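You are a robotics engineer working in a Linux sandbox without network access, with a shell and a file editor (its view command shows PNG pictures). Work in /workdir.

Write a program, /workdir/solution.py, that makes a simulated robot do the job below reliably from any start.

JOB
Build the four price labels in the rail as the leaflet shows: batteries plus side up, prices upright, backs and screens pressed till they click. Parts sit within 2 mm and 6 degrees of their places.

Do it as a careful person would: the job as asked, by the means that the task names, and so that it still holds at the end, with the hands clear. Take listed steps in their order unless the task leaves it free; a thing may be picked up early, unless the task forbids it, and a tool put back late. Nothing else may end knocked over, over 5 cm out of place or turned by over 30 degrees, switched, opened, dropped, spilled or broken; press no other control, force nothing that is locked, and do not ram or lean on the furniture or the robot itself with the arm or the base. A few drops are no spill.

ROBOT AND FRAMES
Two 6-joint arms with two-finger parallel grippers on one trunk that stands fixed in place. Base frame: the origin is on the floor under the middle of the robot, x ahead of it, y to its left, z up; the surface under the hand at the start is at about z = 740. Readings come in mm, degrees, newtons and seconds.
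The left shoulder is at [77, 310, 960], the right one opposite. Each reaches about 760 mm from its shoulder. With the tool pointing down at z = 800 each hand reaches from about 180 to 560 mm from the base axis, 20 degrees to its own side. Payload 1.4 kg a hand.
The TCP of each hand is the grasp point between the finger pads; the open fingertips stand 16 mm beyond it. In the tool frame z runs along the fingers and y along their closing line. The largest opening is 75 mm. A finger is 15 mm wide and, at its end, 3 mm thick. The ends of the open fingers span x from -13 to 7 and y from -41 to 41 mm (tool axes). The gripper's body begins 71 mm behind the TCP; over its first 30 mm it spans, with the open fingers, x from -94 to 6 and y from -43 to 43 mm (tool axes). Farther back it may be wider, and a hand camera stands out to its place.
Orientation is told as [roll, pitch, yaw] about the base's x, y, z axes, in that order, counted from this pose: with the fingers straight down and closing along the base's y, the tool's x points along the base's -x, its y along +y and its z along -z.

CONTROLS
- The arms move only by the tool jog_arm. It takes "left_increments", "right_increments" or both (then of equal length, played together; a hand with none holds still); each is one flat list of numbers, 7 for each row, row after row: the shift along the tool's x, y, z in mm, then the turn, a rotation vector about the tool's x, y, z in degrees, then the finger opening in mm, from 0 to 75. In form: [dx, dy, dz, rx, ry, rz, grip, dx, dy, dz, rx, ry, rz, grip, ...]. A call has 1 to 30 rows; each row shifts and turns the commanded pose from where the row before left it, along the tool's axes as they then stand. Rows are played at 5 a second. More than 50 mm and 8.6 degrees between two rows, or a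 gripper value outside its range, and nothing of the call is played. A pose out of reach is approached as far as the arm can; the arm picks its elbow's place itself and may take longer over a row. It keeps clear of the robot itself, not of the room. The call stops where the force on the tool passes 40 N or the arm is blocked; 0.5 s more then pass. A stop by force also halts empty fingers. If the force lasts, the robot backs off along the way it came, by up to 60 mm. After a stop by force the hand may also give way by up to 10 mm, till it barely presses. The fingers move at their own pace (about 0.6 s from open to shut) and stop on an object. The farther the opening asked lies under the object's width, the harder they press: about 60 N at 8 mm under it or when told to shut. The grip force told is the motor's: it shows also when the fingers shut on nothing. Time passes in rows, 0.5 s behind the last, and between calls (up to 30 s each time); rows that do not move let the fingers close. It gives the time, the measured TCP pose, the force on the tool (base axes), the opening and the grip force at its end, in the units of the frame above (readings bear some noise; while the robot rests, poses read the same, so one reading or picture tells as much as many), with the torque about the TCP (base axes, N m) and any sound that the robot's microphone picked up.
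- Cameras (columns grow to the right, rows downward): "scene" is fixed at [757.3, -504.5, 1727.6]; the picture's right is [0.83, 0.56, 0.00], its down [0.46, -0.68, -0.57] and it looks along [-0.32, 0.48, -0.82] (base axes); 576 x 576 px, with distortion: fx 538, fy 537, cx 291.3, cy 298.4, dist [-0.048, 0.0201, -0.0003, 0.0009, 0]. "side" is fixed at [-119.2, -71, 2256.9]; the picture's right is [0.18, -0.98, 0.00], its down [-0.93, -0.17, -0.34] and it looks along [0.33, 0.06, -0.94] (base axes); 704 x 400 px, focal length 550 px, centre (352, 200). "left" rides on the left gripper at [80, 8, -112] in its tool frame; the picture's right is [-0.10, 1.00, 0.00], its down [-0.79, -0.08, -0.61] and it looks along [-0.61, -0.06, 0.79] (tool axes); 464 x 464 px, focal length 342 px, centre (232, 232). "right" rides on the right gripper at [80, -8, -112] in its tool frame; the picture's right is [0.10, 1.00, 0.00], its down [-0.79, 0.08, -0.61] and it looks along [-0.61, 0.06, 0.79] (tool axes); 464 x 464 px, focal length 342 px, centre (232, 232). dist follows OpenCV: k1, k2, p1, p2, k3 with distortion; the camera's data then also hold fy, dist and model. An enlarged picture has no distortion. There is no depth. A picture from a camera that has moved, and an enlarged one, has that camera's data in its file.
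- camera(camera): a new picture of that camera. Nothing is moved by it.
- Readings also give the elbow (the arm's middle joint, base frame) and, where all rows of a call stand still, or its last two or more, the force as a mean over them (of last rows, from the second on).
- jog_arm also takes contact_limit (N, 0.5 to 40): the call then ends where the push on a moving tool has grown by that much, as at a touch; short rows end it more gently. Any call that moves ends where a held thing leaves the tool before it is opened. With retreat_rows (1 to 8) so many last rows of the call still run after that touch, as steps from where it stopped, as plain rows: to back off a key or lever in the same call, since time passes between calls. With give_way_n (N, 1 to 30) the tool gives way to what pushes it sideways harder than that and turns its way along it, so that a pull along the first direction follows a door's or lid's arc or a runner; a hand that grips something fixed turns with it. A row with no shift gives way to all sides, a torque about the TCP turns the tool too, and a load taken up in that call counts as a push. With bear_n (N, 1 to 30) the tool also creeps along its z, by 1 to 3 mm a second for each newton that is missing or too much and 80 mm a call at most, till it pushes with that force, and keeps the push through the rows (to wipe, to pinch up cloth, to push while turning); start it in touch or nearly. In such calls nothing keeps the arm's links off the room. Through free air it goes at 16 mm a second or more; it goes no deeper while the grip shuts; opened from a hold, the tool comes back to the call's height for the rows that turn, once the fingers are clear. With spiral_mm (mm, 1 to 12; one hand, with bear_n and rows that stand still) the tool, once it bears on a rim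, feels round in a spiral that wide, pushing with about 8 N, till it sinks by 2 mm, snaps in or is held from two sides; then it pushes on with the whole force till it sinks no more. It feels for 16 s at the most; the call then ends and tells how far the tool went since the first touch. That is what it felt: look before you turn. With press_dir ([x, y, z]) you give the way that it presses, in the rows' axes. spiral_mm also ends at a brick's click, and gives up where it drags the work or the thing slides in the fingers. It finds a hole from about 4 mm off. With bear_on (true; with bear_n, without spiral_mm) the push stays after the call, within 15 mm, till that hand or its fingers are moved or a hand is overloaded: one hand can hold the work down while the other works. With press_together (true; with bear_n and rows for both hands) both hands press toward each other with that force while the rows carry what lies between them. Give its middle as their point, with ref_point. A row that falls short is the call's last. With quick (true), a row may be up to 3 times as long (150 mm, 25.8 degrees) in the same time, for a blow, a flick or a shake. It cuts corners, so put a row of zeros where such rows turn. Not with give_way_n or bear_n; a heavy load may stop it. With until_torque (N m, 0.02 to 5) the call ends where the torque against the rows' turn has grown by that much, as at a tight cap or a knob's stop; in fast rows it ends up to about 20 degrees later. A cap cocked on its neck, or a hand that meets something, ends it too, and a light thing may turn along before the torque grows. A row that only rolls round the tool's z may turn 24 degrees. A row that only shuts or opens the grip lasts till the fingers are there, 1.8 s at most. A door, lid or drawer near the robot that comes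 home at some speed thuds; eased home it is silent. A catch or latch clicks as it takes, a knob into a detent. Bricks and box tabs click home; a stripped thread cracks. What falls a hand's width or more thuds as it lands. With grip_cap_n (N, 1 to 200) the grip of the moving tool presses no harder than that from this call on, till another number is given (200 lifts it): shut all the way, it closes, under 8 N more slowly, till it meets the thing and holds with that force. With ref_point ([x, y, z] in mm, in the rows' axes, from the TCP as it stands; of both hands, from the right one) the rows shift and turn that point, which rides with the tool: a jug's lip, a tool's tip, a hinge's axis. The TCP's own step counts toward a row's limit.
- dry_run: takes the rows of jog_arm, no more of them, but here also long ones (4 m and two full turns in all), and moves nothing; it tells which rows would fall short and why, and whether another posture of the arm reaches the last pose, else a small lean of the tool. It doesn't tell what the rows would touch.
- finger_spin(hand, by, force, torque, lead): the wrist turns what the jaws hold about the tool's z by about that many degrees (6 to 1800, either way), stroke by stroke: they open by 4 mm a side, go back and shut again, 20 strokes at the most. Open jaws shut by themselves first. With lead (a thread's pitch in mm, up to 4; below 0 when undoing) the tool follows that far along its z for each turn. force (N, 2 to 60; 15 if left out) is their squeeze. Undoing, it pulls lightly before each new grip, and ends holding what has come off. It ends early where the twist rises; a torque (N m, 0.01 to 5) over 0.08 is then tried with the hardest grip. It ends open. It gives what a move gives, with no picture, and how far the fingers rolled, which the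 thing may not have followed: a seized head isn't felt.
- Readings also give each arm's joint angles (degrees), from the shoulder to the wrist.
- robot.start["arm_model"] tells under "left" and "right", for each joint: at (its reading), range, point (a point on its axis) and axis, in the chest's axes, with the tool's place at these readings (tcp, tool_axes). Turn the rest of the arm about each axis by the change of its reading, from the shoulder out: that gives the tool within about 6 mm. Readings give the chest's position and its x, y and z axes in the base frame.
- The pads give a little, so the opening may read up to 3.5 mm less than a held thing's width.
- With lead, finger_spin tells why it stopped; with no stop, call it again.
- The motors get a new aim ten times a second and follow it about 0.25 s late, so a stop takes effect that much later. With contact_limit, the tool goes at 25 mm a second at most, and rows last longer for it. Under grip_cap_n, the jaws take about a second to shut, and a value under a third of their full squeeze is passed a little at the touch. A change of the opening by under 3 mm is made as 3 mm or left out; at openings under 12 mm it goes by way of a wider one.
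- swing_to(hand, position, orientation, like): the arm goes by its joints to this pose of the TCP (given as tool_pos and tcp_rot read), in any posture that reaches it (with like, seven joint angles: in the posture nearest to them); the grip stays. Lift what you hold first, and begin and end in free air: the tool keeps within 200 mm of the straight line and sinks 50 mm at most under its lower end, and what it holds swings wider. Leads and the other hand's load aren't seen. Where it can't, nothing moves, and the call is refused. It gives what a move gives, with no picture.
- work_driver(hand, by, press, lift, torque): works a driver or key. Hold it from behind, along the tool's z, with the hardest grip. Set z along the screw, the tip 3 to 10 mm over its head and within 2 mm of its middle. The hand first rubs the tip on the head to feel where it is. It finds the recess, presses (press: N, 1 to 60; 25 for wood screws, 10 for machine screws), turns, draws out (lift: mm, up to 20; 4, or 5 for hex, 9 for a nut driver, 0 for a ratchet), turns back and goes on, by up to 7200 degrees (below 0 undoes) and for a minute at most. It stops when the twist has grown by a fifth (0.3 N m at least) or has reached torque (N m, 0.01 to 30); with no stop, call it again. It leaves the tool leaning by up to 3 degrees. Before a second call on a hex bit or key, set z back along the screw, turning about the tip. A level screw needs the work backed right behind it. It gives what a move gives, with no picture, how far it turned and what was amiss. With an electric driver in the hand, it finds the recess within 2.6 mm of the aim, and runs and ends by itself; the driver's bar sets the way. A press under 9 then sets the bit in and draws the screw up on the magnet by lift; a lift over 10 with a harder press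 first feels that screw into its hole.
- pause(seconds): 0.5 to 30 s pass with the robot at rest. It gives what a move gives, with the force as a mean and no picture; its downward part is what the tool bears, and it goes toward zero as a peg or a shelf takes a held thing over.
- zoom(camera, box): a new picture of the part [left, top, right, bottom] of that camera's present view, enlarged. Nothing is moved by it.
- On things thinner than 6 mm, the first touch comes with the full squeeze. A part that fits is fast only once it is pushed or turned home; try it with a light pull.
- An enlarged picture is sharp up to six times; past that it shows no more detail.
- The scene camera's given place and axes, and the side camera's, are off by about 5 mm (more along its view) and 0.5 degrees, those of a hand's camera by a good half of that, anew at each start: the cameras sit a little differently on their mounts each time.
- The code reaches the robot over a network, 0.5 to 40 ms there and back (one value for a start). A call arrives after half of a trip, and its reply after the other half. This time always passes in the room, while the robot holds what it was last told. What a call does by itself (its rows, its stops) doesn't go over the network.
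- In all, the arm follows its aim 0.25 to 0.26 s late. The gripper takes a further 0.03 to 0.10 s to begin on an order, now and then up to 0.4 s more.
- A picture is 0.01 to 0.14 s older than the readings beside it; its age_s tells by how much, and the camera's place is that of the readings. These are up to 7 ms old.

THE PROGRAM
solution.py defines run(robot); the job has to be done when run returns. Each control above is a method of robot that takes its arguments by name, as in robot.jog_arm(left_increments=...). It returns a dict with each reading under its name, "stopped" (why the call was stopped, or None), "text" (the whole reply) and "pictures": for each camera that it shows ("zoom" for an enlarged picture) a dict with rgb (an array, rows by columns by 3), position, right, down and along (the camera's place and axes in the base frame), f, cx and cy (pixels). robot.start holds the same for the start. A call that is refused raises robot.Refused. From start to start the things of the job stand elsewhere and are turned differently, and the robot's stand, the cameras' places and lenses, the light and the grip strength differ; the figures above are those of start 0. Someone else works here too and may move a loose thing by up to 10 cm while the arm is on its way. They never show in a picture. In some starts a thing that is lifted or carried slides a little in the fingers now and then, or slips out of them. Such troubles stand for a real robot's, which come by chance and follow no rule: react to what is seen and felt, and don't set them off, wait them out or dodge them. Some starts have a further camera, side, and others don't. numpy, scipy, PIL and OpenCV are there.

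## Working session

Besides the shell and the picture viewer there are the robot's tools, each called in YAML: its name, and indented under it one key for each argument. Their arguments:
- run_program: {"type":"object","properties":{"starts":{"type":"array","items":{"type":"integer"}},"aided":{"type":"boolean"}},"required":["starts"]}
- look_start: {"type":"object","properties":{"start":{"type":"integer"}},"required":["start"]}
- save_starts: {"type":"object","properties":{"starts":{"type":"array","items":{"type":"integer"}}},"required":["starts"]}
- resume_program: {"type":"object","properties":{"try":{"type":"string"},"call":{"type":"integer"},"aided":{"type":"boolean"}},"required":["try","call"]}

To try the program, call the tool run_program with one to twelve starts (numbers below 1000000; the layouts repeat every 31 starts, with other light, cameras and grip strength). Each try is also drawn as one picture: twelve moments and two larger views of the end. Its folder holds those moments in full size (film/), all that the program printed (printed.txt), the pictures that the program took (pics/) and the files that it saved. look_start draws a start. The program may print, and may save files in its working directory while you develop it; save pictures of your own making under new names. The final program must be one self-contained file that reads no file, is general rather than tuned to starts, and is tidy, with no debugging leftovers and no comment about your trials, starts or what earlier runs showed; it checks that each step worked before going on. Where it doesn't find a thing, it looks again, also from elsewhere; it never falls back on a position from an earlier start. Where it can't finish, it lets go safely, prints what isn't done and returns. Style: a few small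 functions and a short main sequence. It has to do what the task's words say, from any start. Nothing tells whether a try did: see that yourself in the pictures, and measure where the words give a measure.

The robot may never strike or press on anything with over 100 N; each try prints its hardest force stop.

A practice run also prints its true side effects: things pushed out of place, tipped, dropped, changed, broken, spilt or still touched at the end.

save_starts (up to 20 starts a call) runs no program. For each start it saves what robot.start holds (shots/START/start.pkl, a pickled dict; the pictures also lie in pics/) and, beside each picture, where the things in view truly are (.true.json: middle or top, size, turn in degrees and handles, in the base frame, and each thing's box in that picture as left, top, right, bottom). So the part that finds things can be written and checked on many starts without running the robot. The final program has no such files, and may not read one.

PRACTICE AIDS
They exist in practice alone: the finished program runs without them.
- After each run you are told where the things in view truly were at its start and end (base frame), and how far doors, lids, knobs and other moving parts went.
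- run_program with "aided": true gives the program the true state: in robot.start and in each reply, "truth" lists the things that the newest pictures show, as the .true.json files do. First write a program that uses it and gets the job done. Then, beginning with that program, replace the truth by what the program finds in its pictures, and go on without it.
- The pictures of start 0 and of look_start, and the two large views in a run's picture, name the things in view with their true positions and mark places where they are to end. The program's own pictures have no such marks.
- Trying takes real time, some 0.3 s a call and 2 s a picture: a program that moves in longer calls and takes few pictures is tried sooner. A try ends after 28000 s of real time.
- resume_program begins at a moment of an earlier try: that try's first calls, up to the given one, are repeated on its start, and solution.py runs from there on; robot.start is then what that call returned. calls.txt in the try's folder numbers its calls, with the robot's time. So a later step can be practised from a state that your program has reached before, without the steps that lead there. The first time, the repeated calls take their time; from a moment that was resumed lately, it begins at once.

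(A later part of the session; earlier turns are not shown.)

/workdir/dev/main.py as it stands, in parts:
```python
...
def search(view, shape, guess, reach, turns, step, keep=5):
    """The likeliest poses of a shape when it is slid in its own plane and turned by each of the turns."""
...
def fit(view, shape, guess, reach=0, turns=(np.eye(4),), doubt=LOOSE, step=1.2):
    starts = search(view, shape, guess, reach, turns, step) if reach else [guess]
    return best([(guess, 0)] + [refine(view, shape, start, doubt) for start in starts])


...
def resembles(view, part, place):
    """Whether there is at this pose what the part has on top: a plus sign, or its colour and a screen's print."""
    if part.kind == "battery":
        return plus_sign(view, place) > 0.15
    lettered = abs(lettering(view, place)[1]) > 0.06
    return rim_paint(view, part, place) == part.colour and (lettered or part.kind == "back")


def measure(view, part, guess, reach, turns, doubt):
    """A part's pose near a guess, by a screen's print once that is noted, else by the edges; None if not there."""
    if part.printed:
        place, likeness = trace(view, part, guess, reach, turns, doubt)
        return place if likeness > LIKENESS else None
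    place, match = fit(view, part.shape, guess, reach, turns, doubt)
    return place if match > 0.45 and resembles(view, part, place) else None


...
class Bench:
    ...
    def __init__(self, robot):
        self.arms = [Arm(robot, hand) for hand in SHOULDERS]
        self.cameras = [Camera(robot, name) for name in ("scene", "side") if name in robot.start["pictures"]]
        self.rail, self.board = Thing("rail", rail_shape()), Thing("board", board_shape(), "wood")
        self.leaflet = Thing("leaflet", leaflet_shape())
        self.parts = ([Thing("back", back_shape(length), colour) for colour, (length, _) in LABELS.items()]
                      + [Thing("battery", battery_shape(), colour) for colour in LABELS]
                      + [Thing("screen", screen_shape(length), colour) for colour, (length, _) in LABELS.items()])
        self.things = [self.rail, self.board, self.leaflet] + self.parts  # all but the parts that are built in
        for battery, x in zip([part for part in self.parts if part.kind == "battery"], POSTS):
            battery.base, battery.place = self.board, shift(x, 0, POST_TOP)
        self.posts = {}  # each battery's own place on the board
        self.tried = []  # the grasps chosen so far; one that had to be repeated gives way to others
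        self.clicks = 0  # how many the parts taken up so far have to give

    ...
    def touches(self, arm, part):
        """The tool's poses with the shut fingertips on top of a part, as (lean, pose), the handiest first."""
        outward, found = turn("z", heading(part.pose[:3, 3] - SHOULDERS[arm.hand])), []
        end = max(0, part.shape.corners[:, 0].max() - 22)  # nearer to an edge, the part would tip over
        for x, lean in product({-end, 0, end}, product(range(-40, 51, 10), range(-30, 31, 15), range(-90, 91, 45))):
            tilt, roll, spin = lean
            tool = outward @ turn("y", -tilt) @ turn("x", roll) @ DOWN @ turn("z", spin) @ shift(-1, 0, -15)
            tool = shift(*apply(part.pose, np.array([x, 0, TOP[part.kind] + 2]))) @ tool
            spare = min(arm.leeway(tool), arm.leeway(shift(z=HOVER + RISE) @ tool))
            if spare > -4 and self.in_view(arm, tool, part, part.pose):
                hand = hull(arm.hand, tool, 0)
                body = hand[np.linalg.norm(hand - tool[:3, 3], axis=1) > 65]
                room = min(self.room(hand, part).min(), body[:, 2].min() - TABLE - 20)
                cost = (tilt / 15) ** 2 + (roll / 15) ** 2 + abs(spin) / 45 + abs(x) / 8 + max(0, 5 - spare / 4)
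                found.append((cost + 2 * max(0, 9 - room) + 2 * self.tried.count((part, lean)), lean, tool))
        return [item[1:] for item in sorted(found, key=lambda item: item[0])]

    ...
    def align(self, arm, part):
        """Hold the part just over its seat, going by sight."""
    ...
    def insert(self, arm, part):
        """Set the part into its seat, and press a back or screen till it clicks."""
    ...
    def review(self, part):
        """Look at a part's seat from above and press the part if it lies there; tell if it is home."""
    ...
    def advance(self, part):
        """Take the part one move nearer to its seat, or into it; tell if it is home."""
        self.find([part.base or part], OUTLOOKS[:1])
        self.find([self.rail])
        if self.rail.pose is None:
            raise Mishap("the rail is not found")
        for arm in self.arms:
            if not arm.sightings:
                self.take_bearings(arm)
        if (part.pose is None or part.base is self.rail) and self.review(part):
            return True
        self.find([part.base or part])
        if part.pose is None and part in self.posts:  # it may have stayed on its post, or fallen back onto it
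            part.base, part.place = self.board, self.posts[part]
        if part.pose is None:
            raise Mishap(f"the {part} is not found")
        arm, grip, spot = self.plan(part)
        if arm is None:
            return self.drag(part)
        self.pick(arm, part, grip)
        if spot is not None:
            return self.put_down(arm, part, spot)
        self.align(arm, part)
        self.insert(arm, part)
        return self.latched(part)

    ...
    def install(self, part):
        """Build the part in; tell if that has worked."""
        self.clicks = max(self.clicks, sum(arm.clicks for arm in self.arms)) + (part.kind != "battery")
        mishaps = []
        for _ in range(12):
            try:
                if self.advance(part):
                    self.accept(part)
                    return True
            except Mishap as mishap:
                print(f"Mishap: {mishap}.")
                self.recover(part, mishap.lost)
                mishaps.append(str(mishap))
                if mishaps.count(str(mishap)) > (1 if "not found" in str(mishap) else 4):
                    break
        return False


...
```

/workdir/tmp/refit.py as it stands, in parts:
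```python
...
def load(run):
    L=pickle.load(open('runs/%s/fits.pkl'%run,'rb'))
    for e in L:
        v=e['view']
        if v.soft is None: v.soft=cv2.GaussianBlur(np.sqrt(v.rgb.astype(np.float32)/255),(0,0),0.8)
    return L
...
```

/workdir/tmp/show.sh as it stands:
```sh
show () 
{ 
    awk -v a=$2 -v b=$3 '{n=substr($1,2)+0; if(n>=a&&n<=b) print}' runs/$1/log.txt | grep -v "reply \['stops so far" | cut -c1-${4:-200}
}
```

run_program:
  starts: [221,222,223,224,225,226]
  aided: true

```text
start 221: the program ran to its end; ended at 683 s after 348 calls; force stops 0; side effects: none; picture: runs/082_start221/film.png
truly, at the start (base frame, mm): label rail middle [307.0, -14.0, 751.0], turned 107.0 degrees; coin battery middle [550.0, 102.0, 759.0], turned -88.0 degrees; coin battery middle [552.0, 42.0, 759.0], turned -88.0 degrees; coin battery middle [553.0, -18.0, 759.0], turned -88.0 degrees; coin battery middle [555.0, -78.0, 759.0], turned -88.0 degrees; green label back middle [456.0, 242.0, 751.0], turned 65.0 degrees; green label screen middle [632.0, -294.0, 746.0], turned -130.0 degrees; white label back middle [487.0, 462.0, 751.0], turned 95.0 degrees; white label screen middle [476.0, -274.0, 746.0], turned -69.0 degrees; red label back middle [433.0, 351.0, 751.0], turned -44.0 degrees; red label screen middle [473.0, -478.0, 746.0], turned -144.0 degrees; yellow label back middle [552.0, 295.0, 751.0], turned -22.0 degrees; yellow label screen middle [386.0, -333.0, 746.0], turned 95.0 degrees; battery board middle [552.0, 12.0, 748.0], turned -88.0 degrees
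truly, at the end (base frame, mm): label rail middle [307.0, -14.0, 751.0], turned 107.0 degrees; coin battery middle [266.0, 124.0, 774.0], turned -133.0 degrees; coin battery middle [293.0, 36.0, 774.0], turned -119.0 degrees; coin battery middle [320.0, -58.0, 774.0], turned 15.0 degrees; green label back middle [350.0, -158.0, 767.0], turned -74.0 degrees; green label screen middle [350.0, -158.0, 777.0], turned 106.0 degrees; white label back middle [320.0, -58.0, 767.0], turned -74.0 degrees; white label screen middle [320.0, -58.0, 777.0], turned 106.0 degrees; red label back middle [293.0, 36.0, 767.0], turned -74.0 degrees; red label screen middle [293.0, 36.0, 777.0], turned 106.0 degrees; yellow label back middle [266.0, 124.0, 767.0], turned -74.0 degrees; yellow label screen middle [266.0, 124.0, 777.0], turned 106.0 degrees
 | 88 pictures, 710 s

start 222: the program ran to its end; ended at 733 s after 369 calls; force stops 0; side effects: none; picture: runs/082_start222/film.png
truly, at the start (base frame, mm): label rail middle [471.0, -108.0, 751.0], turned -90.0 degrees; coin battery middle [565.0, 12.0, 759.0], turned -87.0 degrees; coin battery middle [568.0, -48.0, 759.0], turned -87.0 degrees; coin battery middle [570.0, -108.0, 759.0], turned -87.0 degrees; coin battery middle [573.0, -168.0, 759.0], turned -87.0 degrees; green label back middle [558.0, 204.0, 751.0], turned 171.0 degrees; green label screen middle [578.0, -288.0, 746.0], turned -121.0 degrees; white label back middle [456.0, 298.0, 751.0], turned 72.0 degrees; white label screen middle [338.0, -355.0, 746.0], turned 134.0 degrees; red label back middle [328.0, -93.0, 751.0], turned -97.0 degrees; red label screen middle [329.0, -483.0, 746.0], turned -33.0 degrees; yellow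 label back middle [448.0, 181.0, 751.0], turned -145.0 degrees; yellow label screen middle [682.0, -490.0, 746.0], turned 100.0 degrees; battery board middle [569.0, -78.0, 748.0], turned -87.0 degrees
truly, at the end (base frame, mm): label rail middle [471.0, -108.0, 751.0], turned -90.0 degrees; coin battery middle [471.0, 42.0, 774.0], turned -122.0 degrees; coin battery middle [471.0, -62.0, 774.0], turned -14.0 degrees; coin battery middle [471.0, -160.0, 774.0], turned -15.0 degrees; coin battery middle [471.0, -252.0, 774.0], turned -73.0 degrees; green label back middle [471.0, 42.0, 767.0], turned 90.0 degrees; green label screen middle [471.0, 42.0, 777.0], turned -90.0 degrees; white label back middle [471.0, -62.0, 767.0], turned -90.0 degrees; white label screen middle [471.0, -62.0, 777.0], turned -90.0 degrees; red label back middle [471.0, -160.0, 767.0], turned -90.0 degrees; red label screen middle [471.0, -160.0, 777.0], turned -90.0 degrees; yellow label back middle [471.0, -252.0, 767.0], turned 90.0 degrees; yellow label screen middle [471.0, -252.0, 777.0], turned -90.0 degrees
58:review back; 144:review back; 282:review screen; 330:review screen; 338:drag | 90 pictures, 752 s

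start 223: the program ran to its end; ended at 735 s after 390 calls; force stops 0; side effects: none; picture: runs/082_start223/film.png
truly, at the start (base frame, mm): label rail middle [382.0, 69.0, 751.0], turned 88.0 degrees; coin battery middle [523.0, 116.0, 759.0], turned -90.0 degrees; coin battery middle [523.0, 56.0, 759.0], turned -90.0 degrees; coin battery middle [523.0, -4.0, 759.0], turned -90.0 degrees; coin battery middle [523.0, -64.0, 759.0], turned -90.0 degrees; green label back middle [380.0, 506.0, 751.0], turned -44.0 degrees; green label screen middle [269.0, -268.0, 746.0], turned 69.0 degrees; white label back middle [582.0, 545.0, 751.0], turned -163.0 degrees; white label screen middle [511.0, -161.0, 746.0], turned -96.0 degrees; red label back middle [212.0, 358.0, 751.0], turned -78.0 degrees; red label screen middle [646.0, -316.0, 746.0], turned -81.0 degrees; yellow label back middle [517.0, 463.0, 751.0], turned -175.0 degrees; yellow label screen middle [395.0, -352.0, 746.0], turned -112.0 degrees; battery board middle [523.0, 26.0, 748.0], turned -90.0 degrees
truly, at the end (base frame, mm): label rail middle [382.0, 69.0, 751.0], turned 88.0 degrees; coin battery middle [388.0, 213.0, 774.0], turned -63.0 degrees; coin battery middle [384.0, 121.0, 774.0], turned -55.0 degrees; coin battery middle [381.0, 24.0, 774.0], turned -37.0 degrees; coin battery middle [376.0, -80.0, 774.0], turned -138.0 degrees; green label back middle [376.0, -80.0, 767.0], turned -93.0 degrees; green label screen middle [376.0, -80.0, 777.0], turned 87.0 degrees; white label back middle [380.0, 23.0, 767.0], turned 87.0 degrees; white label screen middle [380.0, 23.0, 777.0], turned 87.0 degrees; red label back middle [384.0, 121.0, 767.0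], turned -93.0 degrees; red label screen middle [384.0, 121.0, 777.0], turned 87.0 degrees; yellow label back middle [388.0, 213.0, 767.0], turned 87.0 degrees; yellow label screen middle [388.0, 213.0, 777.0], turned 87.0 degrees; end cap middle [393.0, -607.0, 754.0], turned 0.0 degrees
82:review back; 97:white back is not where it was expected.; 122:drag; 328:drag | 115 pictures, 781 s

start 224: the program ran to its end; ended at 710 s after 356 calls; force stops 0; side effects: none; picture: runs/082_start224/film.png
truly, at the start (base frame, mm): label rail middle [420.0, 54.0, 751.0], turned -89.0 degrees; coin battery middle [522.0, 154.0, 759.0], turned -78.0 degrees; coin battery middle [534.0, 96.0, 759.0], turned -78.0 degrees; coin battery middle [546.0, 37.0, 759.0], turned -78.0 degrees; coin battery middle [558.0, -22.0, 759.0], turned -78.0 degrees; green label back middle [495.0, 527.0, 751.0], turned 133.0 degrees; green label screen middle [297.0, -401.0, 746.0], turned -130.0 degrees; white label back middle [309.0, 216.0, 751.0], turned 124.0 degrees; white label screen middle [667.0, -194.0, 746.0], turned -160.0 degrees; red label back middle [210.0, 449.0, 751.0], turned 61.0 degrees; red label screen middle [372.0, -220.0, 746.0], turned 84.0 degrees; yellow label back middle [292.0, 96.0, 751.0], turned 30.0 degrees; yellow label screen middle [264.0, -97.0, 746.0], turned 5.0 degrees; battery board middle [540.0, 66.0, 748.0], turned -78.0 degrees
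truly, at the end (base frame, mm): label rail middle [420.0, 54.0, 751.0], turned -89.0 degrees; coin battery middle [418.0, 204.0, 774.0], turned -63.0 degrees; coin battery middle [420.0, 99.0, 774.0], turned 103.0 degrees; coin battery middle [421.0, 2.0, 774.0], turned -103.0 degrees; coin battery middle [422.0, -91.0, 774.0], turned 13.0 degrees; green label back middle [418.0, 204.0, 767.0], turned -90.0 degrees; green label screen middle [418.0, 204.0, 777.0], turned -90.0 degrees; white label back middle [419.0, 100.0, 767.0], turned 90.0 degrees; white label screen middle [419.0, 100.0, 777.0], turned -89.0 degrees; red label back middle [421.0, 2.0, 767.0], turned 90.0 degrees; red label screen middle [421.0, 2.0, 777.0], turned -90.0 degrees; yellow label back middle [422.0, -90.0, 767.0], turned 91.0 degrees; yellow label screen middle [422.0, -90.0, 777.0], turned -90.0 degrees; end cap middle [393.0, -657.0, 754.0], turned 0.0 degrees; battery board middle [539.0, 66.0, 748.0], turned -78.0 degrees
34:yellow back is not where it was expected. | 89 pictures, 743 s

start 225: the program ran to its end; ended at 1028 s after 543 calls; force stops 0; side effects: none; picture: runs/082_start225/film.png
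truly, at the start (base frame, mm): label rail middle [469.0, 97.0, 751.0], turned -92.0 degrees; coin battery middle [569.0, 178.0, 759.0], turned -87.0 degrees; coin battery middle [572.0, 118.0, 759.0], turned -87.0 degrees; coin battery middle [575.0, 58.0, 759.0], turned -87.0 degrees; coin battery middle [579.0, -2.0, 759.0], turned -87.0 degrees; green label back middle [479.0, 392.0, 751.0], turned 34.0 degrees; green label screen middle [549.0, -215.0, 746.0], turned -156.0 degrees; white label back middle [724.0, 447.0, 751.0], turned 134.0 degrees; white label screen middle [257.0, -321.0, 746.0], turned -4.0 degrees; red label back middle [438.0, 504.0, 751.0], turned 106.0 degrees; red label screen middle [338.0, 39.0, 746.0], turned -70.0 degrees; yellow label back middle [370.0, 324.0, 751.0], turned 94.0 degrees; yellow label screen middle [432.0, -238.0, 746.0], turned 59.0 degrees; battery board middle [574.0, 88.0, 748.0], turned -87.0 degrees; leaflet middle [736.0, 109.0, 873.0], turned -97.0 degrees
truly, at the end (base frame, mm): label rail middle [469.0, 97.0, 751.0], turned -92.0 degrees; coin battery middle [472.0, 143.0, 774.0], turned -137.0 degrees; coin battery middle [468.0, 46.0, 774.0], turned -154.0 degrees; coin battery middle [464.0, -47.0, 774.0], turned -32.0 degrees; green label back middle [475.0, 247.0, 767.0], turned -93.0 degrees; green label screen middle [475.0, 247.0, 777.0], turned -93.0 degrees; white label back middle [471.0, 143.0, 767.0], turned 87.0 degrees; white label screen middle [471.0, 143.0, 777.0], turned -93.0 degrees; red label back middle [467.0, 45.0, 767.0], turned -93.0 degrees; red label screen middle [467.0, 45.0, 777.0], turned -93.0 degrees; yellow label back middle [463.0, -47.0, 767.0], turned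 87.0 degrees; yellow label screen middle [463.0, -47.0, 777.0], turned -93.0 degrees; end cap middle [443.0, -607.0, 754.0], turned 0.0 degrees
54:drag; 59:left arm stopped in row 5 (left hand): arm was blocked (hand on someth; 62:drag; 99:review back; 115:white back is not where it was expected.; 131:drag; 137:left arm can't reach so far.; 140:drag; 145:left arm stopped in row 5 (left hand): arm was blocked (hand on someth; 148:drag; 156:left arm stopped in row 5 (left hand): arm was blocked (hand on someth; 159:drag; 163:left arm can't reach so far.; 166:drag | 179 pictures, 1031 s

start 226: the program ran to its end; ended at 723 s after 376 calls; force stops 0; side effects: none; picture: runs/082_start226/film.png
truly, at the start (base frame, mm): label rail middle [411.0, 17.0, 751.0], turned -84.0 degrees; coin battery middle [514.0, 51.0, 759.0], turned -76.0 degrees; coin battery middle [529.0, -7.0, 759.0], turned -76.0 degrees; coin battery middle [543.0, -66.0, 759.0], turned -76.0 degrees; coin battery middle [557.0, -124.0, 759.0], turned -76.0 degrees; green label back middle [438.0, 344.0, 751.0], turned 117.0 degrees; green label screen middle [588.0, -315.0, 746.0], turned -41.0 degrees; white label back middle [557.0, 198.0, 751.0], turned -65.0 degrees; white label screen middle [328.0, -245.0, 746.0], turned 11.0 degrees; red label back middle [671.0, 320.0, 751.0], turned 142.0 degrees; red label screen middle [500.0, -274.0, 746.0], turned 166.0 degrees; yellow label back middle [265.0, 275.0, 751.0], turned -56.0 degrees; yellow label screen middle [396.0, -328.0, 746.0], turned -90.0 degrees; battery board middle [536.0, -36.0, 748.0], turned -76.0 degrees; leaflet middle [739.0, 31.0, 873.0], turned -91.0 degrees
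truly, at the end (base frame, mm): label rail middle [411.0, 17.0, 751.0], turned -84.0 degrees; coin battery middle [394.0, 167.0, 774.0], turned 113.0 degrees; coin battery middle [406.0, 63.0, 774.0], turned -130.0 degrees; coin battery middle [416.0, -34.0, 774.0], turned -6.0 degrees; coin battery middle [426.0, -126.0, 774.0], turned -112.0 degrees; green label back middle [394.0, 167.0, 767.0], turned 96.0 degrees; green label screen middle [394.0, 167.0, 777.0], turned -85.0 degrees; white label back middle [406.0, 63.0, 767.0], turned -84.0 degrees; white label screen middle [406.0, 63.0, 777.0], turned -85.0 degrees; red label back middle [416.0, -34.0, 767.0], turned 96.0 degrees; red label screen middle [416.0, -34.0, 777.0], turned -84.0 degrees; yellow label back middle [426.0, -126.0, 767.0], turned 96.0 degrees; yellow label screen middle [426.0, -126.0, 777.0], turned -84.0 degrees; end cap middle [443.0, -657.0, 754.0], turned 0.0 degrees
56:review back; 84:drag; 116:review back | 93 pictures, 758 s
```

```bash
cd /workdir && source tmp/show.sh; show 082_start225 44 215 175 | grep -v -e "scan " -e " am " | sed 's/\[(\[/([/' | cut -c1-175 | head -120
```

```text
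[46 86] held 0.79 [ 2.8 0. 23.7 -0.1 0.2 -0.2] over seat [ 0.3 -0.2 20.9 -0.2 0.1 0.3] true [-4.3 5.6 20. -1. 0. ]
[46 86] sight rail 0.74 [ 4.8 -3.3 0.6 0.1 -0.3 0.6] err [ 0.1 -0.1 -0. -4.7 1.1 1.6 -12.5 5.8 2.6]
[48 90] held same [ 2.8 0. 23.7 -0.1 0.2 -0.2] over seat [-0.6 -0.1 10.3 -0.2 0. 0. ] true [-0.2 1.8 9. -1. 0. ]
[48 90] sight rail 0.74 [ 0.1 -0.2 -0.5 -0.3 0.2 -0.1] err [ 0.1 -0.1 -0. -4.8 1.1 1.6 -13.3 5.8 2.5]
[49 93] push 3 off [-0.4 0.5 -5.1 -0.5 0.3 0.4] F [-1.1, 1.7, 8.6]
[50 94] push 10 off [-1. -0.3 -5.3 -0.4 0.2 0.4] F [-1.1, 1.2, 15.9]
[51 102] reply stopped in row 1 (left hand): it sank and bears again, or is held from two sides; the commanded pose is now the measured one ['the left tool went since the firs
[51 102] felt 1 F [-5.1, 1.7, -1.4]
[54 105] PLAN white label's back [735.3 460.4 740. -45.8] true ([724.0, 447.0, 751.0], 134.0, 0)] None
[54 105] drag left [-27.1 -9.8 27.2] [11.1 78. 42.6 14.4 -2.7 42.1] [-131.6 -47.9 0. ]
[57 112] sight white label's back 0.68 [10.1 -6.9 1.3 0.1 -0.3 -0.1] err [ 0.6 -0. -0. -4.7 1.1 2. -13.4 3.8 3.1]
[57 112] slide [-131.6 -47.9 0. ]
[59 117] reply stopped in row 5 (left hand): the arm was blocked (hand on something outside); the commanded pose is now the measured one []
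[59 117] !! Mishap: the left arm stopped in row 5 (left hand): the arm was blocked (hand on something outside); the commanded pose is now the measured one.
[62 121] PLAN white label's back [735.5 452.5 740.4 -45.7] true ([728.0, 431.0, 751.0], 134.0, 0)] None
[62 121] drag left [-28.4 -9. 27.2] [ 16.5 77.9 42.6 14.4 2.2 -44.2] [-131.6 -47.9 0. ]
[65 130] sight white label's back 0.74 [16. -7.1 -0.2 0.3 -0.2 -0.5] err [ 1. -0. -0.1 -4.6 1.2 2.2 -14.7 2.7 2.8]
[68 136] sight white label's back 0.73 [-0.1 -0.3 -0.4 -0.2 -0.1 0.3] err [ 0.8 -0.1 -0.1 -4.5 1.2 2.1 -14.7 3.5 2.4]
[68 136] slide [-131.6 -47.9 0. ]
[71 144] push 8 off [-1.2 -0.3 0.7 0.5 -1.1 0.4] F [-9.4, -1.7, 11.9]
[99 162] review white label's back
[104 172] sight rail 0.69 [-2.1 -1. -0.5 0.7 0.6 0.4] err [ 0.9 -0.1 -0.1 -4.4 1.4 2.2 -14. 3. 2.1]
[104 172] inspect 1.3 due 1 [ 1.2 0.4 2.4 -1.3 0.6 0.1] true [-299.8 246.1 -16. -137. 0. ]
[106 184] push 10 off [-10.3 6.4 11.9 -1. -2.1 -0.3] F [0.0, 1.3, 11.6]
[107 185] push 16 off [-10.9 6.8 12.1 -1.1 -2.3 -0.3] F [-3.4, 1.6, 16.0]
[108 186] push 22 off [-11.2 7.5 11.8 -1.2 -2.4 -0.4] F [-1.3, 1.1, 22.8]
[109 187] push 28 off [-12.8 10.7 14.9 -1.7 -2.7 -0.7] F [-2.1, 2.0, 27.3]
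[110 188] push 34 off [-13.9 12.1 16.9 -2. -2.9 -0.7] F [-2.8, 2.1, 32.3]
[111 190] push 0 off [-8.7 5.7 11.5 -1. -1.5 -0.2] F [-1.3, 1.0, 1.1]
[112 191] PLAN white label's back [477.6 145.7 758.6 -91.9] true ([727.0, 434.0, 751.0], 131.0, 0)] ('left', 'tilt 10', None)
[115 199] sight rail 0.69 [-1.9 0.4 1.1 -0.7 -0.3 -0.2] err [ 0.8 -0.1 -0.1 -4.6 1.4 2.1 -14.8 2.8 2.2]
[115 199] !! Mishap: the white label's back is not where it was expected.
[131 210] found white label's back 0.78 [725.9 445. 733.2 131.9] true ([727.0, 434.0, 751.0], 131.0, 0)]
[131 210] PLAN white label's back [725.9 445. 740. 131.9] true ([727.0, 434.0, 751.0], 131.0, 0)] None
[131 210] drag left [25.9 8.9 28.5] [ 8.3 77.7 41.4 25.7 -3.4 85.4] [-131.6 -47.9 0. ]
[137 226] sight white label's back 0.72 [-11.9 -7.5 0.4 -0.1 0.1 -0.2] err [ 1. -0. -0.2 -4.5 1.3 2.2 -16.6 2. 2.5]
[137 226] slide [-131.6 -47.9 0. ]
[137 226] !! Mishap: the left arm can't reach so far.
[140 232] PLAN white label's back [737.2 442.6 740.2 131.9] true ([727.0, 434.0, 751.0], 131.0, 0)] None
[140 232] drag left [26.9 9.9 27.2] [ 9.1 78.9 40.7 15.2 -2.7 41.7] [-137.9 -24.3 0. ]
[143 239] sight white label's back 0.69 [ 0.3 0.2 0.2 -0.1 -0. 0.1] err [ 0.9 -0. -0.2 -4.5 1.3 2.1 -16.3 2.7 2.5]
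[143 239] slide [-137.9 -24.3 0. ]
[145 245] reply stopped in row 5 (left hand): the arm was blocked (hand on something outside); the commanded pose is now the measured one []
[145 245] !! Mishap: the left arm stopped in row 5 (left hand): the arm was blocked (hand on something outside); the commanded pose is now the measured one.
[148 248] PLAN white label's back [737.1 442.2 740.2 132. ] true ([731.0, 418.0, 751.0], 131.0, 0)] None
[148 248] drag left [28.2 9.2 27.2] [ 15.4 79.3 39.8 15.7 2.1 -44.2] [-137.9 -24.3 0. ]
[151 258] sight white label's back 0.75 [-15. 8.6 -0.6 -0.2 0.1 -0.6] err [ 1. -0. -0.2 -4.4 1.3 2.1 -17.1 2.3 2.3]
[154 264] sight white label's back 0.73 [ 0.1 0.7 -0. 0.2 0.1 0.1] err [ 0.9 -0.1 -0.2 -4.4 1.2 2.1 -16.8 2.7 2.2]
[154 264] slide [-137.9 -24.3 0. ]
[156 270] reply stopped in row 5 (left hand): the arm was blocked (hand on something outside); the commanded pose is now the measured one []
[156 270] !! Mishap: the left arm stopped in row 5 (left hand): the arm was blocked (hand on something outside); the commanded pose is now the measured one.
[159 273] PLAN white label's back [739.3 425.8 739.7 131.6] true ([727.0, 425.0, 751.0], 126.0, 0)] None
[159 273] drag left [28.3 9.1 27.2] [ 14. 79.1 40.5 15.2 2.2 -44.2] [-140. 0. 0.]
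[163 281] sight white label's back 0.71 [ 6.5 -4.9 0.5 -0.2 0.1 -5.9] err [ 0.8 -0.1 -0.2 -4.3 1. 1.9 -16.6 1.8 2.2]
[163 281] slide [-140. 0. 0.]
[163 281] !! Mishap: the left arm can't reach so far.
[166 286] PLAN white label's back [739. 431.5 740.1 125.8] true ([728.0, 425.0, 751.0], 125.0, 0)] None
[166 286] drag left [27.3 9.7 27.2] [ 14.8 80.5 37.5 16.7 2.5 -43.9] [-137.9 -24.3 0. ]
[172 302] sight white label's back 0.75 [-0.6 -1. -0.9 0.1 -0.1 0.1] err [ 0.7 -0.1 -0.2 -4.2 1. 1.9 -16.9 2. 2. ]
[172 302] slide [-137.9 -24.3 0. ]
[174 307] push 8 off [-0.5 -1. 0.8 0.5 -0.8 0.4] F [-13.6, -2.1, 12.9]
[198 323] review white label's back
[203 333] sight rail 0.67 [ 1.7 -3.8 -1.3 -2.5 0.5 0.3] err [ 0.9 -0.1 -0.2 -4.5 1.3 2.1 -16.4 1.9 2.4]
[203 333] inspect inf due 1 False true [-291.9 248.4 -16. -144. 0. ]
```

```bash
cd /workdir && source tmp/show.sh; show 082_start225 54 114 150 | sed 's/\[(\[/([/' | cut -c1-150 | grep -e "scan " -e " am " -e found -e reply| head -60; echo ....; show 082_start225 172 330 150 | grep -e PLAN -e '!!' -e found -e drag -e slide -e "push 8" -e inspect -e scan | cut -c1-150 | head -50
```

```text
[56 112] am [ 1. -2.7 -0.8 0.4 0.2 0.1] sag 0.2
[58 115] am [ 0.3 0.6 0.2 -0. -0.1 0. ] sag 0.2
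[59 117] reply stopped in row 5 (left hand): the arm was blocked (hand on something outside); the commanded pose is now the measured one []
[64 130] am [-0.8 -1.7 0.5 -0.1 -0. 0. ] sag 0.8
[67 136] am [ 0.6 0.5 0. 0.1 -0.1 0. ] sag 0.4
[69 140] am [ 3.9 3. 1. -0.3 0.6 0. ] sag 0.6
[70 142] am [ 1. 1. 0.7 -0.2 0.2 -0. ] sag 0.8
[73 150] scan scene ["white label's back"]
[75 150] scan side ["white label's back"]
[83 157] scan scene ["white label's back"]
[85 157] scan side ["white label's back"]
[89 157] scan left ["white label's back"]
[92 162] scan scene ["white label's back"]
[94 162] scan side ["white label's back"]
[98 162] scan right ["white label's back"]
[102 170] am [ 1.3 -4.2 -3.5 1. 0. 0.2] sag 0.6
[103 172] am [ 0.4 1.5 -0.7 0.3 0.2 0.2] sag 0.2
[105 182] am [-0.6 -1.3 -0.9 0.1 -0.1 0. ] sag 0.2
[114 199] am [ 0.8 0.2 -0.1 -0.1 0.1 -0.2] sag 0.2
....
[172 302] slide [-137.9 -24.3 0. ]
[174 307] push 8 off [-0.5 -1. 0.8 0.5 -0.8 0.4] F [-13.6, -2.1, 12.9]
[176 313] scan scene ["white label's back"]
[178 313] scan side ["white label's back"]
[184 319] scan scene ["white label's back"]
[186 319] scan side ["white label's back"]
[189 319] scan left ["white label's back"]
[192 323] scan scene ["white label's back"]
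[194 323] scan side ["white label's back"]
[197 323] scan right ["white label's back"]
[203 333] inspect inf due 1 False true [-291.9 248.4 -16. -144. 0. ]
[203 333] scan scene ["white label's back"]
[205 333] scan side ["white label's back"]
[210 346] scan scene ["white label's back"]
[212 346] scan side ["white label's back"]
[215 346] scan left ["white label's back"]
[217 346] found white label's back 0.76 [725.6 438.5 733.2 125.1] true [([729.0, 426.0, 751.0], 124.0, 0)]
[217 346] PLAN white label's back [725.6 438.5 740. 125.1] true [([729.0, 426.0, 751.0], 124.0, 0)] None
[217 346] drag left [23.1 9.9 28.3] [ 12.1 76.3 43.6 24.7 -15.5 -91.2] [-137.9 -24.3 0. ]
[222 359] slide [-137.9 -24.3 0. ]
[224 364] push 8 off [ 0.3 2. 0.4 0.4 -0.1 0. ] F [-13.8, -2.0, 12.8]
[226 370] scan scene ["white label's back"]
[228 370] found white label's back 0.63 [608.8 401.7 745.5 124.6] true [([598.0, 397.0, 751.0], 125.0, 0)]
[228 370] PLAN white label's back [608.8 401.7 740. 124.6] true [([598.0, 397.0, 751.0], 125.0, 0)] None
[228 370] drag left [ 2.7 6.1 30.5] [ 8.9 61. 64. 29.7 -1.6 -2.6] [-140. 0. 0.]
[231 378] slide [-140. 0. 0.]
[233 383] push 8 off [ 0.9 -0.4 -1.3 0. 0. 0.5] F [2.4, 0.3, 13.3]
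[235 389] scan scene ["white label's back"]
[237 389] found white label's back 0.68 [471.3 399.5 744.5 124.4] true [([460.0, 394.0, 751.0], 125.0, 0)]
[237 389] PLAN white label's back [471.3 399.5 740. -55.6] true [([460.0, 394.0, 751.0], 125.0, 0)] ('left', 'tilt 0', None)
[256 423] PLAN red label's back [449.1 513.4 740. 105.4] true [([438.0, 504.0, 751.0], 106.0, 0)] ('left', 'tilt 10', None)
[276 468] PLAN yellow label's back [381.4 330. 740. 94. ] true [([370.0, 324.0, 751.0], 94.0, 0)] ('left', 'tilt 0', array([270., -40., 740., 90.]))
[288 495] PLAN yellow label's back [270. -40. 740. -90.] true [([261.0, -47.0, 751.0], 90.0, 0)] ('right', 'tilt 0', None)
[310 536] PLAN green label's battery [579. 183. 756.8 -12.3] true [([569.0, 178.0, 759.0], -87.0, 0), ([572.0, 118.0, 759.0], -87.0, 0), ([575.0, 58.0
```

View /workdir/runs/082_start225/film.png

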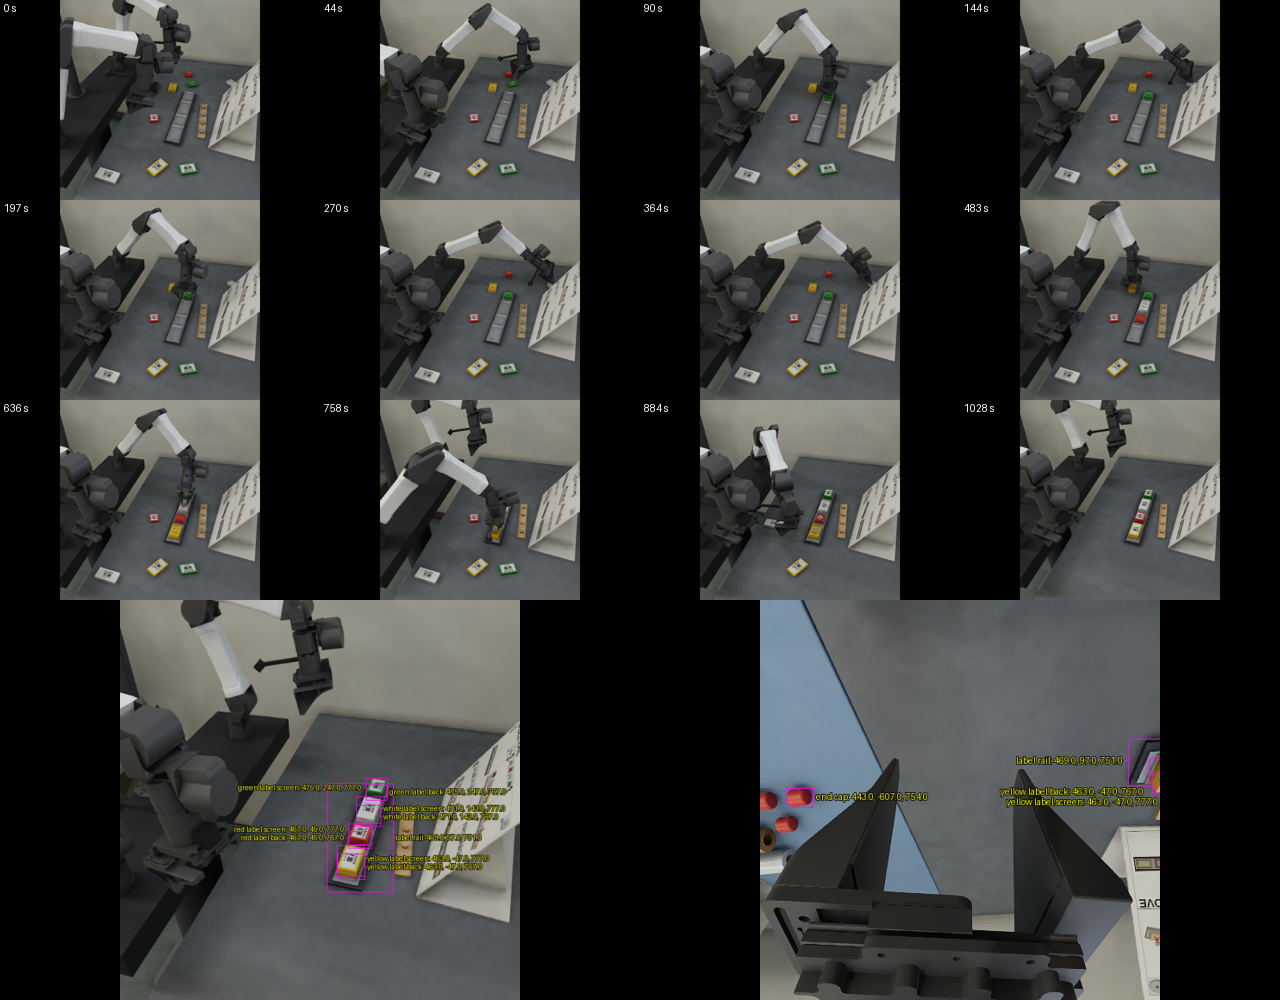

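```bash
cd /workdir && python - <<'E'
import glob,re,numpy as np
rows=[]
for f in sorted(glob.glob('runs/*/log.txt')):
    if int(f[5:8])<36: continue
    L=open(f).read().split('\n');plan=None
    for i,l in enumerate(L):
        if ' PLAN ' in l: plan=l
        m=re.search(r'drag (\w+) \[(.*?)\] \[(.*?)\] \[(.*?)\]',l)
        if m and plan:
            j=np.array(m[3].split(),float);pull=np.array(m[4].split(),float)
            t=re.search(r'true \[\(\[(.*?)\], (.*?),',plan)
            nxt=next((k for k in range(i+1,len(L)) if ' PLAN ' in L[k]),None)
            if not t or not nxt: continue
            t2=re.search(r'true \[\(\[(.*?)\]',L[nxt]);seg='\n'.join(L[i:nxt])
            if not t2: continue
            a,b=np.array(eval(t[1])),np.array(eval(t2[1]));ang=(np.degrees(np.arctan2(pull[1],pull[0]))-float(t[2])+90)%180-90
            tilt=180-j[1:4].sum()
            rows.append((tilt,'%s %-6s tilt %3.0f roll %3.0f spin %4.0f x %3.0f ang %3.0f pull %3.0f moved %3.0f %s'%(f[5:-8],re.search(r"'s (\w+)",plan)[1],tilt,j[4],j[5],float(m[2].split()[0]),ang,np.linalg.norm(pull),np.linalg.norm(a-b),'; '.join(x[:28] for x in re.findall(r'Mishap: the (.*)',seg)))))
print(len(rows))
for t,r in sorted(rows,key=lambda r:-r[0])[:45]: print(r)
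low=[r for t,r in rows if t<33 and 'Mishap' not in r]
print([r for r in low if float(r.split('moved')[1].split()[0])<0.5*float(r.split('pull')[1].split()[0])])
E
```

```text
62
042_start148 screen tilt  51 roll  -4 spin   86 x -12 ang  -7 pull 140 moved   0 
042_start148 screen tilt  51 roll  -4 spin   86 x -12 ang  -7 pull 140 moved   3 right arm stopped in row 5 (
038_start148 screen tilt  51 roll  15 spin   89 x -11 ang  -8 pull 140 moved   9 
042_start148 screen tilt  51 roll  -4 spin   86 x -12 ang  -7 pull 140 moved   0 
042_start148 screen tilt  51 roll  -4 spin   86 x -12 ang  -7 pull 140 moved   1 
042_start148 screen tilt  51 roll  -4 spin   86 x -12 ang  -7 pull 140 moved   1 
042_start148 screen tilt  51 roll  -4 spin   86 x -12 ang  -7 pull 140 moved   0 
042_start148 screen tilt  51 roll  -4 spin   85 x -12 ang  -7 pull 140 moved   2 right arm stopped in row 5 (
042_start148 screen tilt  50 roll  -4 spin   86 x -12 ang  -8 pull 140 moved   2 right arm stopped in row 5 (
042_start148 screen tilt  50 roll  -4 spin   86 x -12 ang  -7 pull 140 moved   0 
042_start148 screen tilt  50 roll  -4 spin   86 x -12 ang  -7 pull 140 moved   0 
038_start148 screen tilt  50 roll  15 spin   89 x -11 ang  -8 pull 140 moved   1 white label's screen is not 
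038_start148 screen tilt  50 roll  -4 spin   86 x -12 ang  -8 pull 140 moved   5 
038_start148 screen tilt  50 roll  15 spin   89 x -11 ang  -7 pull 140 moved   0 white label's screen is not 
038_start148 screen tilt  50 roll  15 spin   89 x -11 ang  -7 pull 140 moved   0 white label's screen is not 
038_start148 screen tilt  50 roll  15 spin   89 x -11 ang  -7 pull 140 moved   6 
042_start148 screen tilt  50 roll  -4 spin   86 x -34 ang  -8 pull 140 moved   0 
082_start225 back   tilt  45 roll   2 spin  -44 x  27 ang  65 pull 140 moved   1 
082_start225 back   tilt  45 roll   2 spin  -44 x  28 ang  59 pull 140 moved   8 left arm stopped in row 5 (l
082_start225 back   tilt  45 roll   2 spin  -44 x  28 ang  54 pull 140 moved   1 left arm can't reach so far.
082_start225 back   tilt  45 roll  -3 spin   42 x  27 ang  59 pull 140 moved  16 left arm stopped in row 5 (l
082_start225 back   tilt  45 roll   2 spin  -44 x -28 ang  66 pull 140 moved   3 
082_start225 back   tilt  45 roll  -3 spin   42 x -27 ang  66 pull 140 moved  16 left arm stopped in row 5 (l
038_start148 screen tilt  41 roll  -3 spin   85 x -32 ang  -8 pull 140 moved 117 
043_start148 screen tilt  40 roll  15 spin   89 x -31 ang  -8 pull 140 moved 126 
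054_start179 screen tilt  40 roll  -3 spin   86 x -32 ang  -8 pull 140 moved 133 
067_start211 battery tilt  40 roll   5 spin  -84 x -10 ang -35 pull  70 moved   0 
070_start210 screen tilt  40 roll  -3 spin   86 x -32 ang  -8 pull 140 moved 134 
057_start204 screen tilt  40 roll  -0 spin   86 x  -8 ang -47 pull 140 moved 134 
058_start211 back   tilt  40 roll   5 spin  -84 x   5 ang  72 pull 140 moved 136 
070_start211 back   tilt  40 roll   5 spin  -84 x   5 ang  72 pull 140 moved 138 
054_start160 screen tilt  37 roll  -5 spin   85 x   4 ang  50 pull 140 moved 127 
041_start129 screen tilt  37 roll  -5 spin   85 x   4 ang  38 pull 140 moved 128 
041_start129 screen tilt  37 roll  -5 spin   85 x   4 ang  50 pull 140 moved  57 yellow label's screen is not
082_start222 screen tilt  37 roll   1 spin  -88 x   5 ang  50 pull 140 moved 134 
082_start225 back   tilt  35 roll -16 spin  -91 x  23 ang  66 pull 140 moved 134 
082_start225 back   tilt  35 roll  -3 spin   85 x  26 ang  69 pull 140 moved   0 left arm can't reach so far.
054_start163 back   tilt  35 roll -16 spin  -91 x -24 ang  66 pull 140 moved  98 white label's back is not wh
058_start209 back   tilt  34 roll   3 spin  -44 x  -6 ang -41 pull 140 moved 131 
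082_start226 back   tilt  33 roll   6 spin  -84 x   6 ang  48 pull 140 moved 133 
036_start140 back   tilt  32 roll   4 spin  -87 x  -1 ang -62 pull 140 moved 126 
057_start202 back   tilt  31 roll   4 spin  -88 x  -1 ang -62 pull 140 moved  87 yellow label's back is not w
037_start146 screen tilt  31 roll  -3 spin   84 x   6 ang  28 pull 140 moved 125 
067_start211 battery tilt  31 roll  -3 spin   39 x   6 ang -15 pull  40 moved   0 white label's battery is not
058_start208 screen tilt  31 roll  -2 spin   40 x   6 ang  28 pull 140 moved 123 
["067_start211 battery tilt  31 roll  -3 spin   39 x   6 ang -15 pull  40 moved   0 white label's battery is not", '068_start211 battery tilt  30 roll  -1 spin   88 x  -7 ang -15 pull  70 moved   0 ']
```

```bash
cd /workdir && python - <<'E'
import glob,re,sys,pickle,os
sys.path.insert(0,'/workdir/dev')
from main import *
import main as M
out=[]
for f in sorted(glob.glob('runs/*/log.txt')):
    if int(f[5:8])<54 or not os.path.exists(f[:-7]+'fits.pkl'): continue
    L=open(f).read().split('\n');ins=[]
    for i,l in enumerate(L):
        if ' review ' in l: who=l.split('review')[1]
        if ' inspect ' in l and 'back' in who: ins.append((int(l[1:].split()[0]),who,l))
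    if not ins: continue
    F=pickle.load(open(f[:-7]+'fits.pkl','rb'))
    for n,who,l in ins:
        ms=[round(float(e['match']),2) for e in F if e['n']==n and len(e['shape'].solids)==9]
        print(f[5:-8],n,who.split()[0],ms,l.split('inspect')[1][:5],'true',l.split('true')[1][:24])
E
```

```text
054_start155 56 green []  0.2  true  [ -0.2 -0.9 1. -179. 0.
054_start179 119 red []  0.6  true  [ 0.5 -0.3 1. 179. 0. ]
057_start201 107 white [0.63]  1.1  true  [ 0. 0. 1. -180. 0.]
057_start201 149 red [0.38, 0.78]  2.7  true  [ 2. 0. 0. -1. 7.]
057_start203 181 red [0.78]  0.3  true  [ 1. -1. 1. 0. 0.]
057_start204 70 green [0.6]  0.2  true  [ -0. 0.4 1. -180. 0. ]
057_start204 200 yellow [0.64]  0.4  true  [0. 0.5 1. 0. 0. ]
070_start210 146 red [0.68]  0.2  true  [ 0.5 -0.3 1. 179. 0. ]
070_start211 76 green [0.61]  0.9  true  [0. 0. 1. 0. 0.]
070_start212 130 yellow [0.64]  0.7  true  [ 0. 0. 1. -180. 0.]
070_start213 57 green [0.79]  0.4  true  [ 0. 0. 1. -180. 0.]
070_start215 128 red [0.73]  0.2  true  [ 0. -0.2 1. -1. 0. ]
072_start221 77 green [0.75]  0.7  true  [ -0.3 1. 1. -180. 0. ]
082_start222 61 green [0.7]  0.4  true  [ 0. 0. 1. -180. 0.]
082_start222 147 yellow [0.64]  0.5  true  [ 0. 0. 1. -180. 0.]
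082_start223 87 green [0.75]  0.5  true  [ -0.1 0.8 1. 179. 0. ]
082_start225 104 white [0.33, 0.45]  1.3  true  [-299.8 246.1 -16. -137
082_start225 203 white [0.31, 0.44]  inf  true  [-291.9 248.4 -16. -144
082_start226 59 green [0.69]  0.0  true  [ -1. -1.2 1. -180. 0. 
082_start226 121 red [0.68]  0.2  true  [ -0.8 -0.4 1. -180. 0.
```

```bash
cd /workdir && python - <<'E'
def sub(path,old,new):
    s=open(path).read();assert s.count(old)==1,(path,old,s.count(old));open(path,'w').write(s.replace(old,new))
sub('src/cc_spot.py','return place if match > 0.45 and resembles(view, part, place) else None',
 'return place if match > (0.52 if part.kind == "back" else 0.45) and resembles(view, part, place) else None')
sub('src/f_job.py','product(range(-40, 51, 10), range(-30, 31, 15)','product(range(-40, 41, 10), range(-30, 31, 15)')
sub('src/f_job.py','''        if (part.pose is None or part.base is self.rail) and self.review(part):''',
 '''        if part in self.brought and (part.pose is None or part.base is self.rail) and self.review(part):''')
sub('src/f_job.py','''        self.align(arm, part)
''','''        self.brought.add(part)
        self.align(arm, part)
''')
sub('src/f_job.py','''        self.clicks = 0  # how many the parts''','''        self.brought = set()  # the parts that have been carried to the rail
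        self.clicks = 0  # how many the parts''')
sub('src/f_job.py','for _ in range(12):','for _ in range(16):')
sub('dev/harness.py',"    return b\ndef whole","    if not hasattr(b,'brought'): b.brought=set(b.parts)\n    return b\ndef whole")
E
./build.sh && awk 'length>120' dev/main.py | wc -l && cp dev/solution_dev.py solution.py
```

```text
0
```

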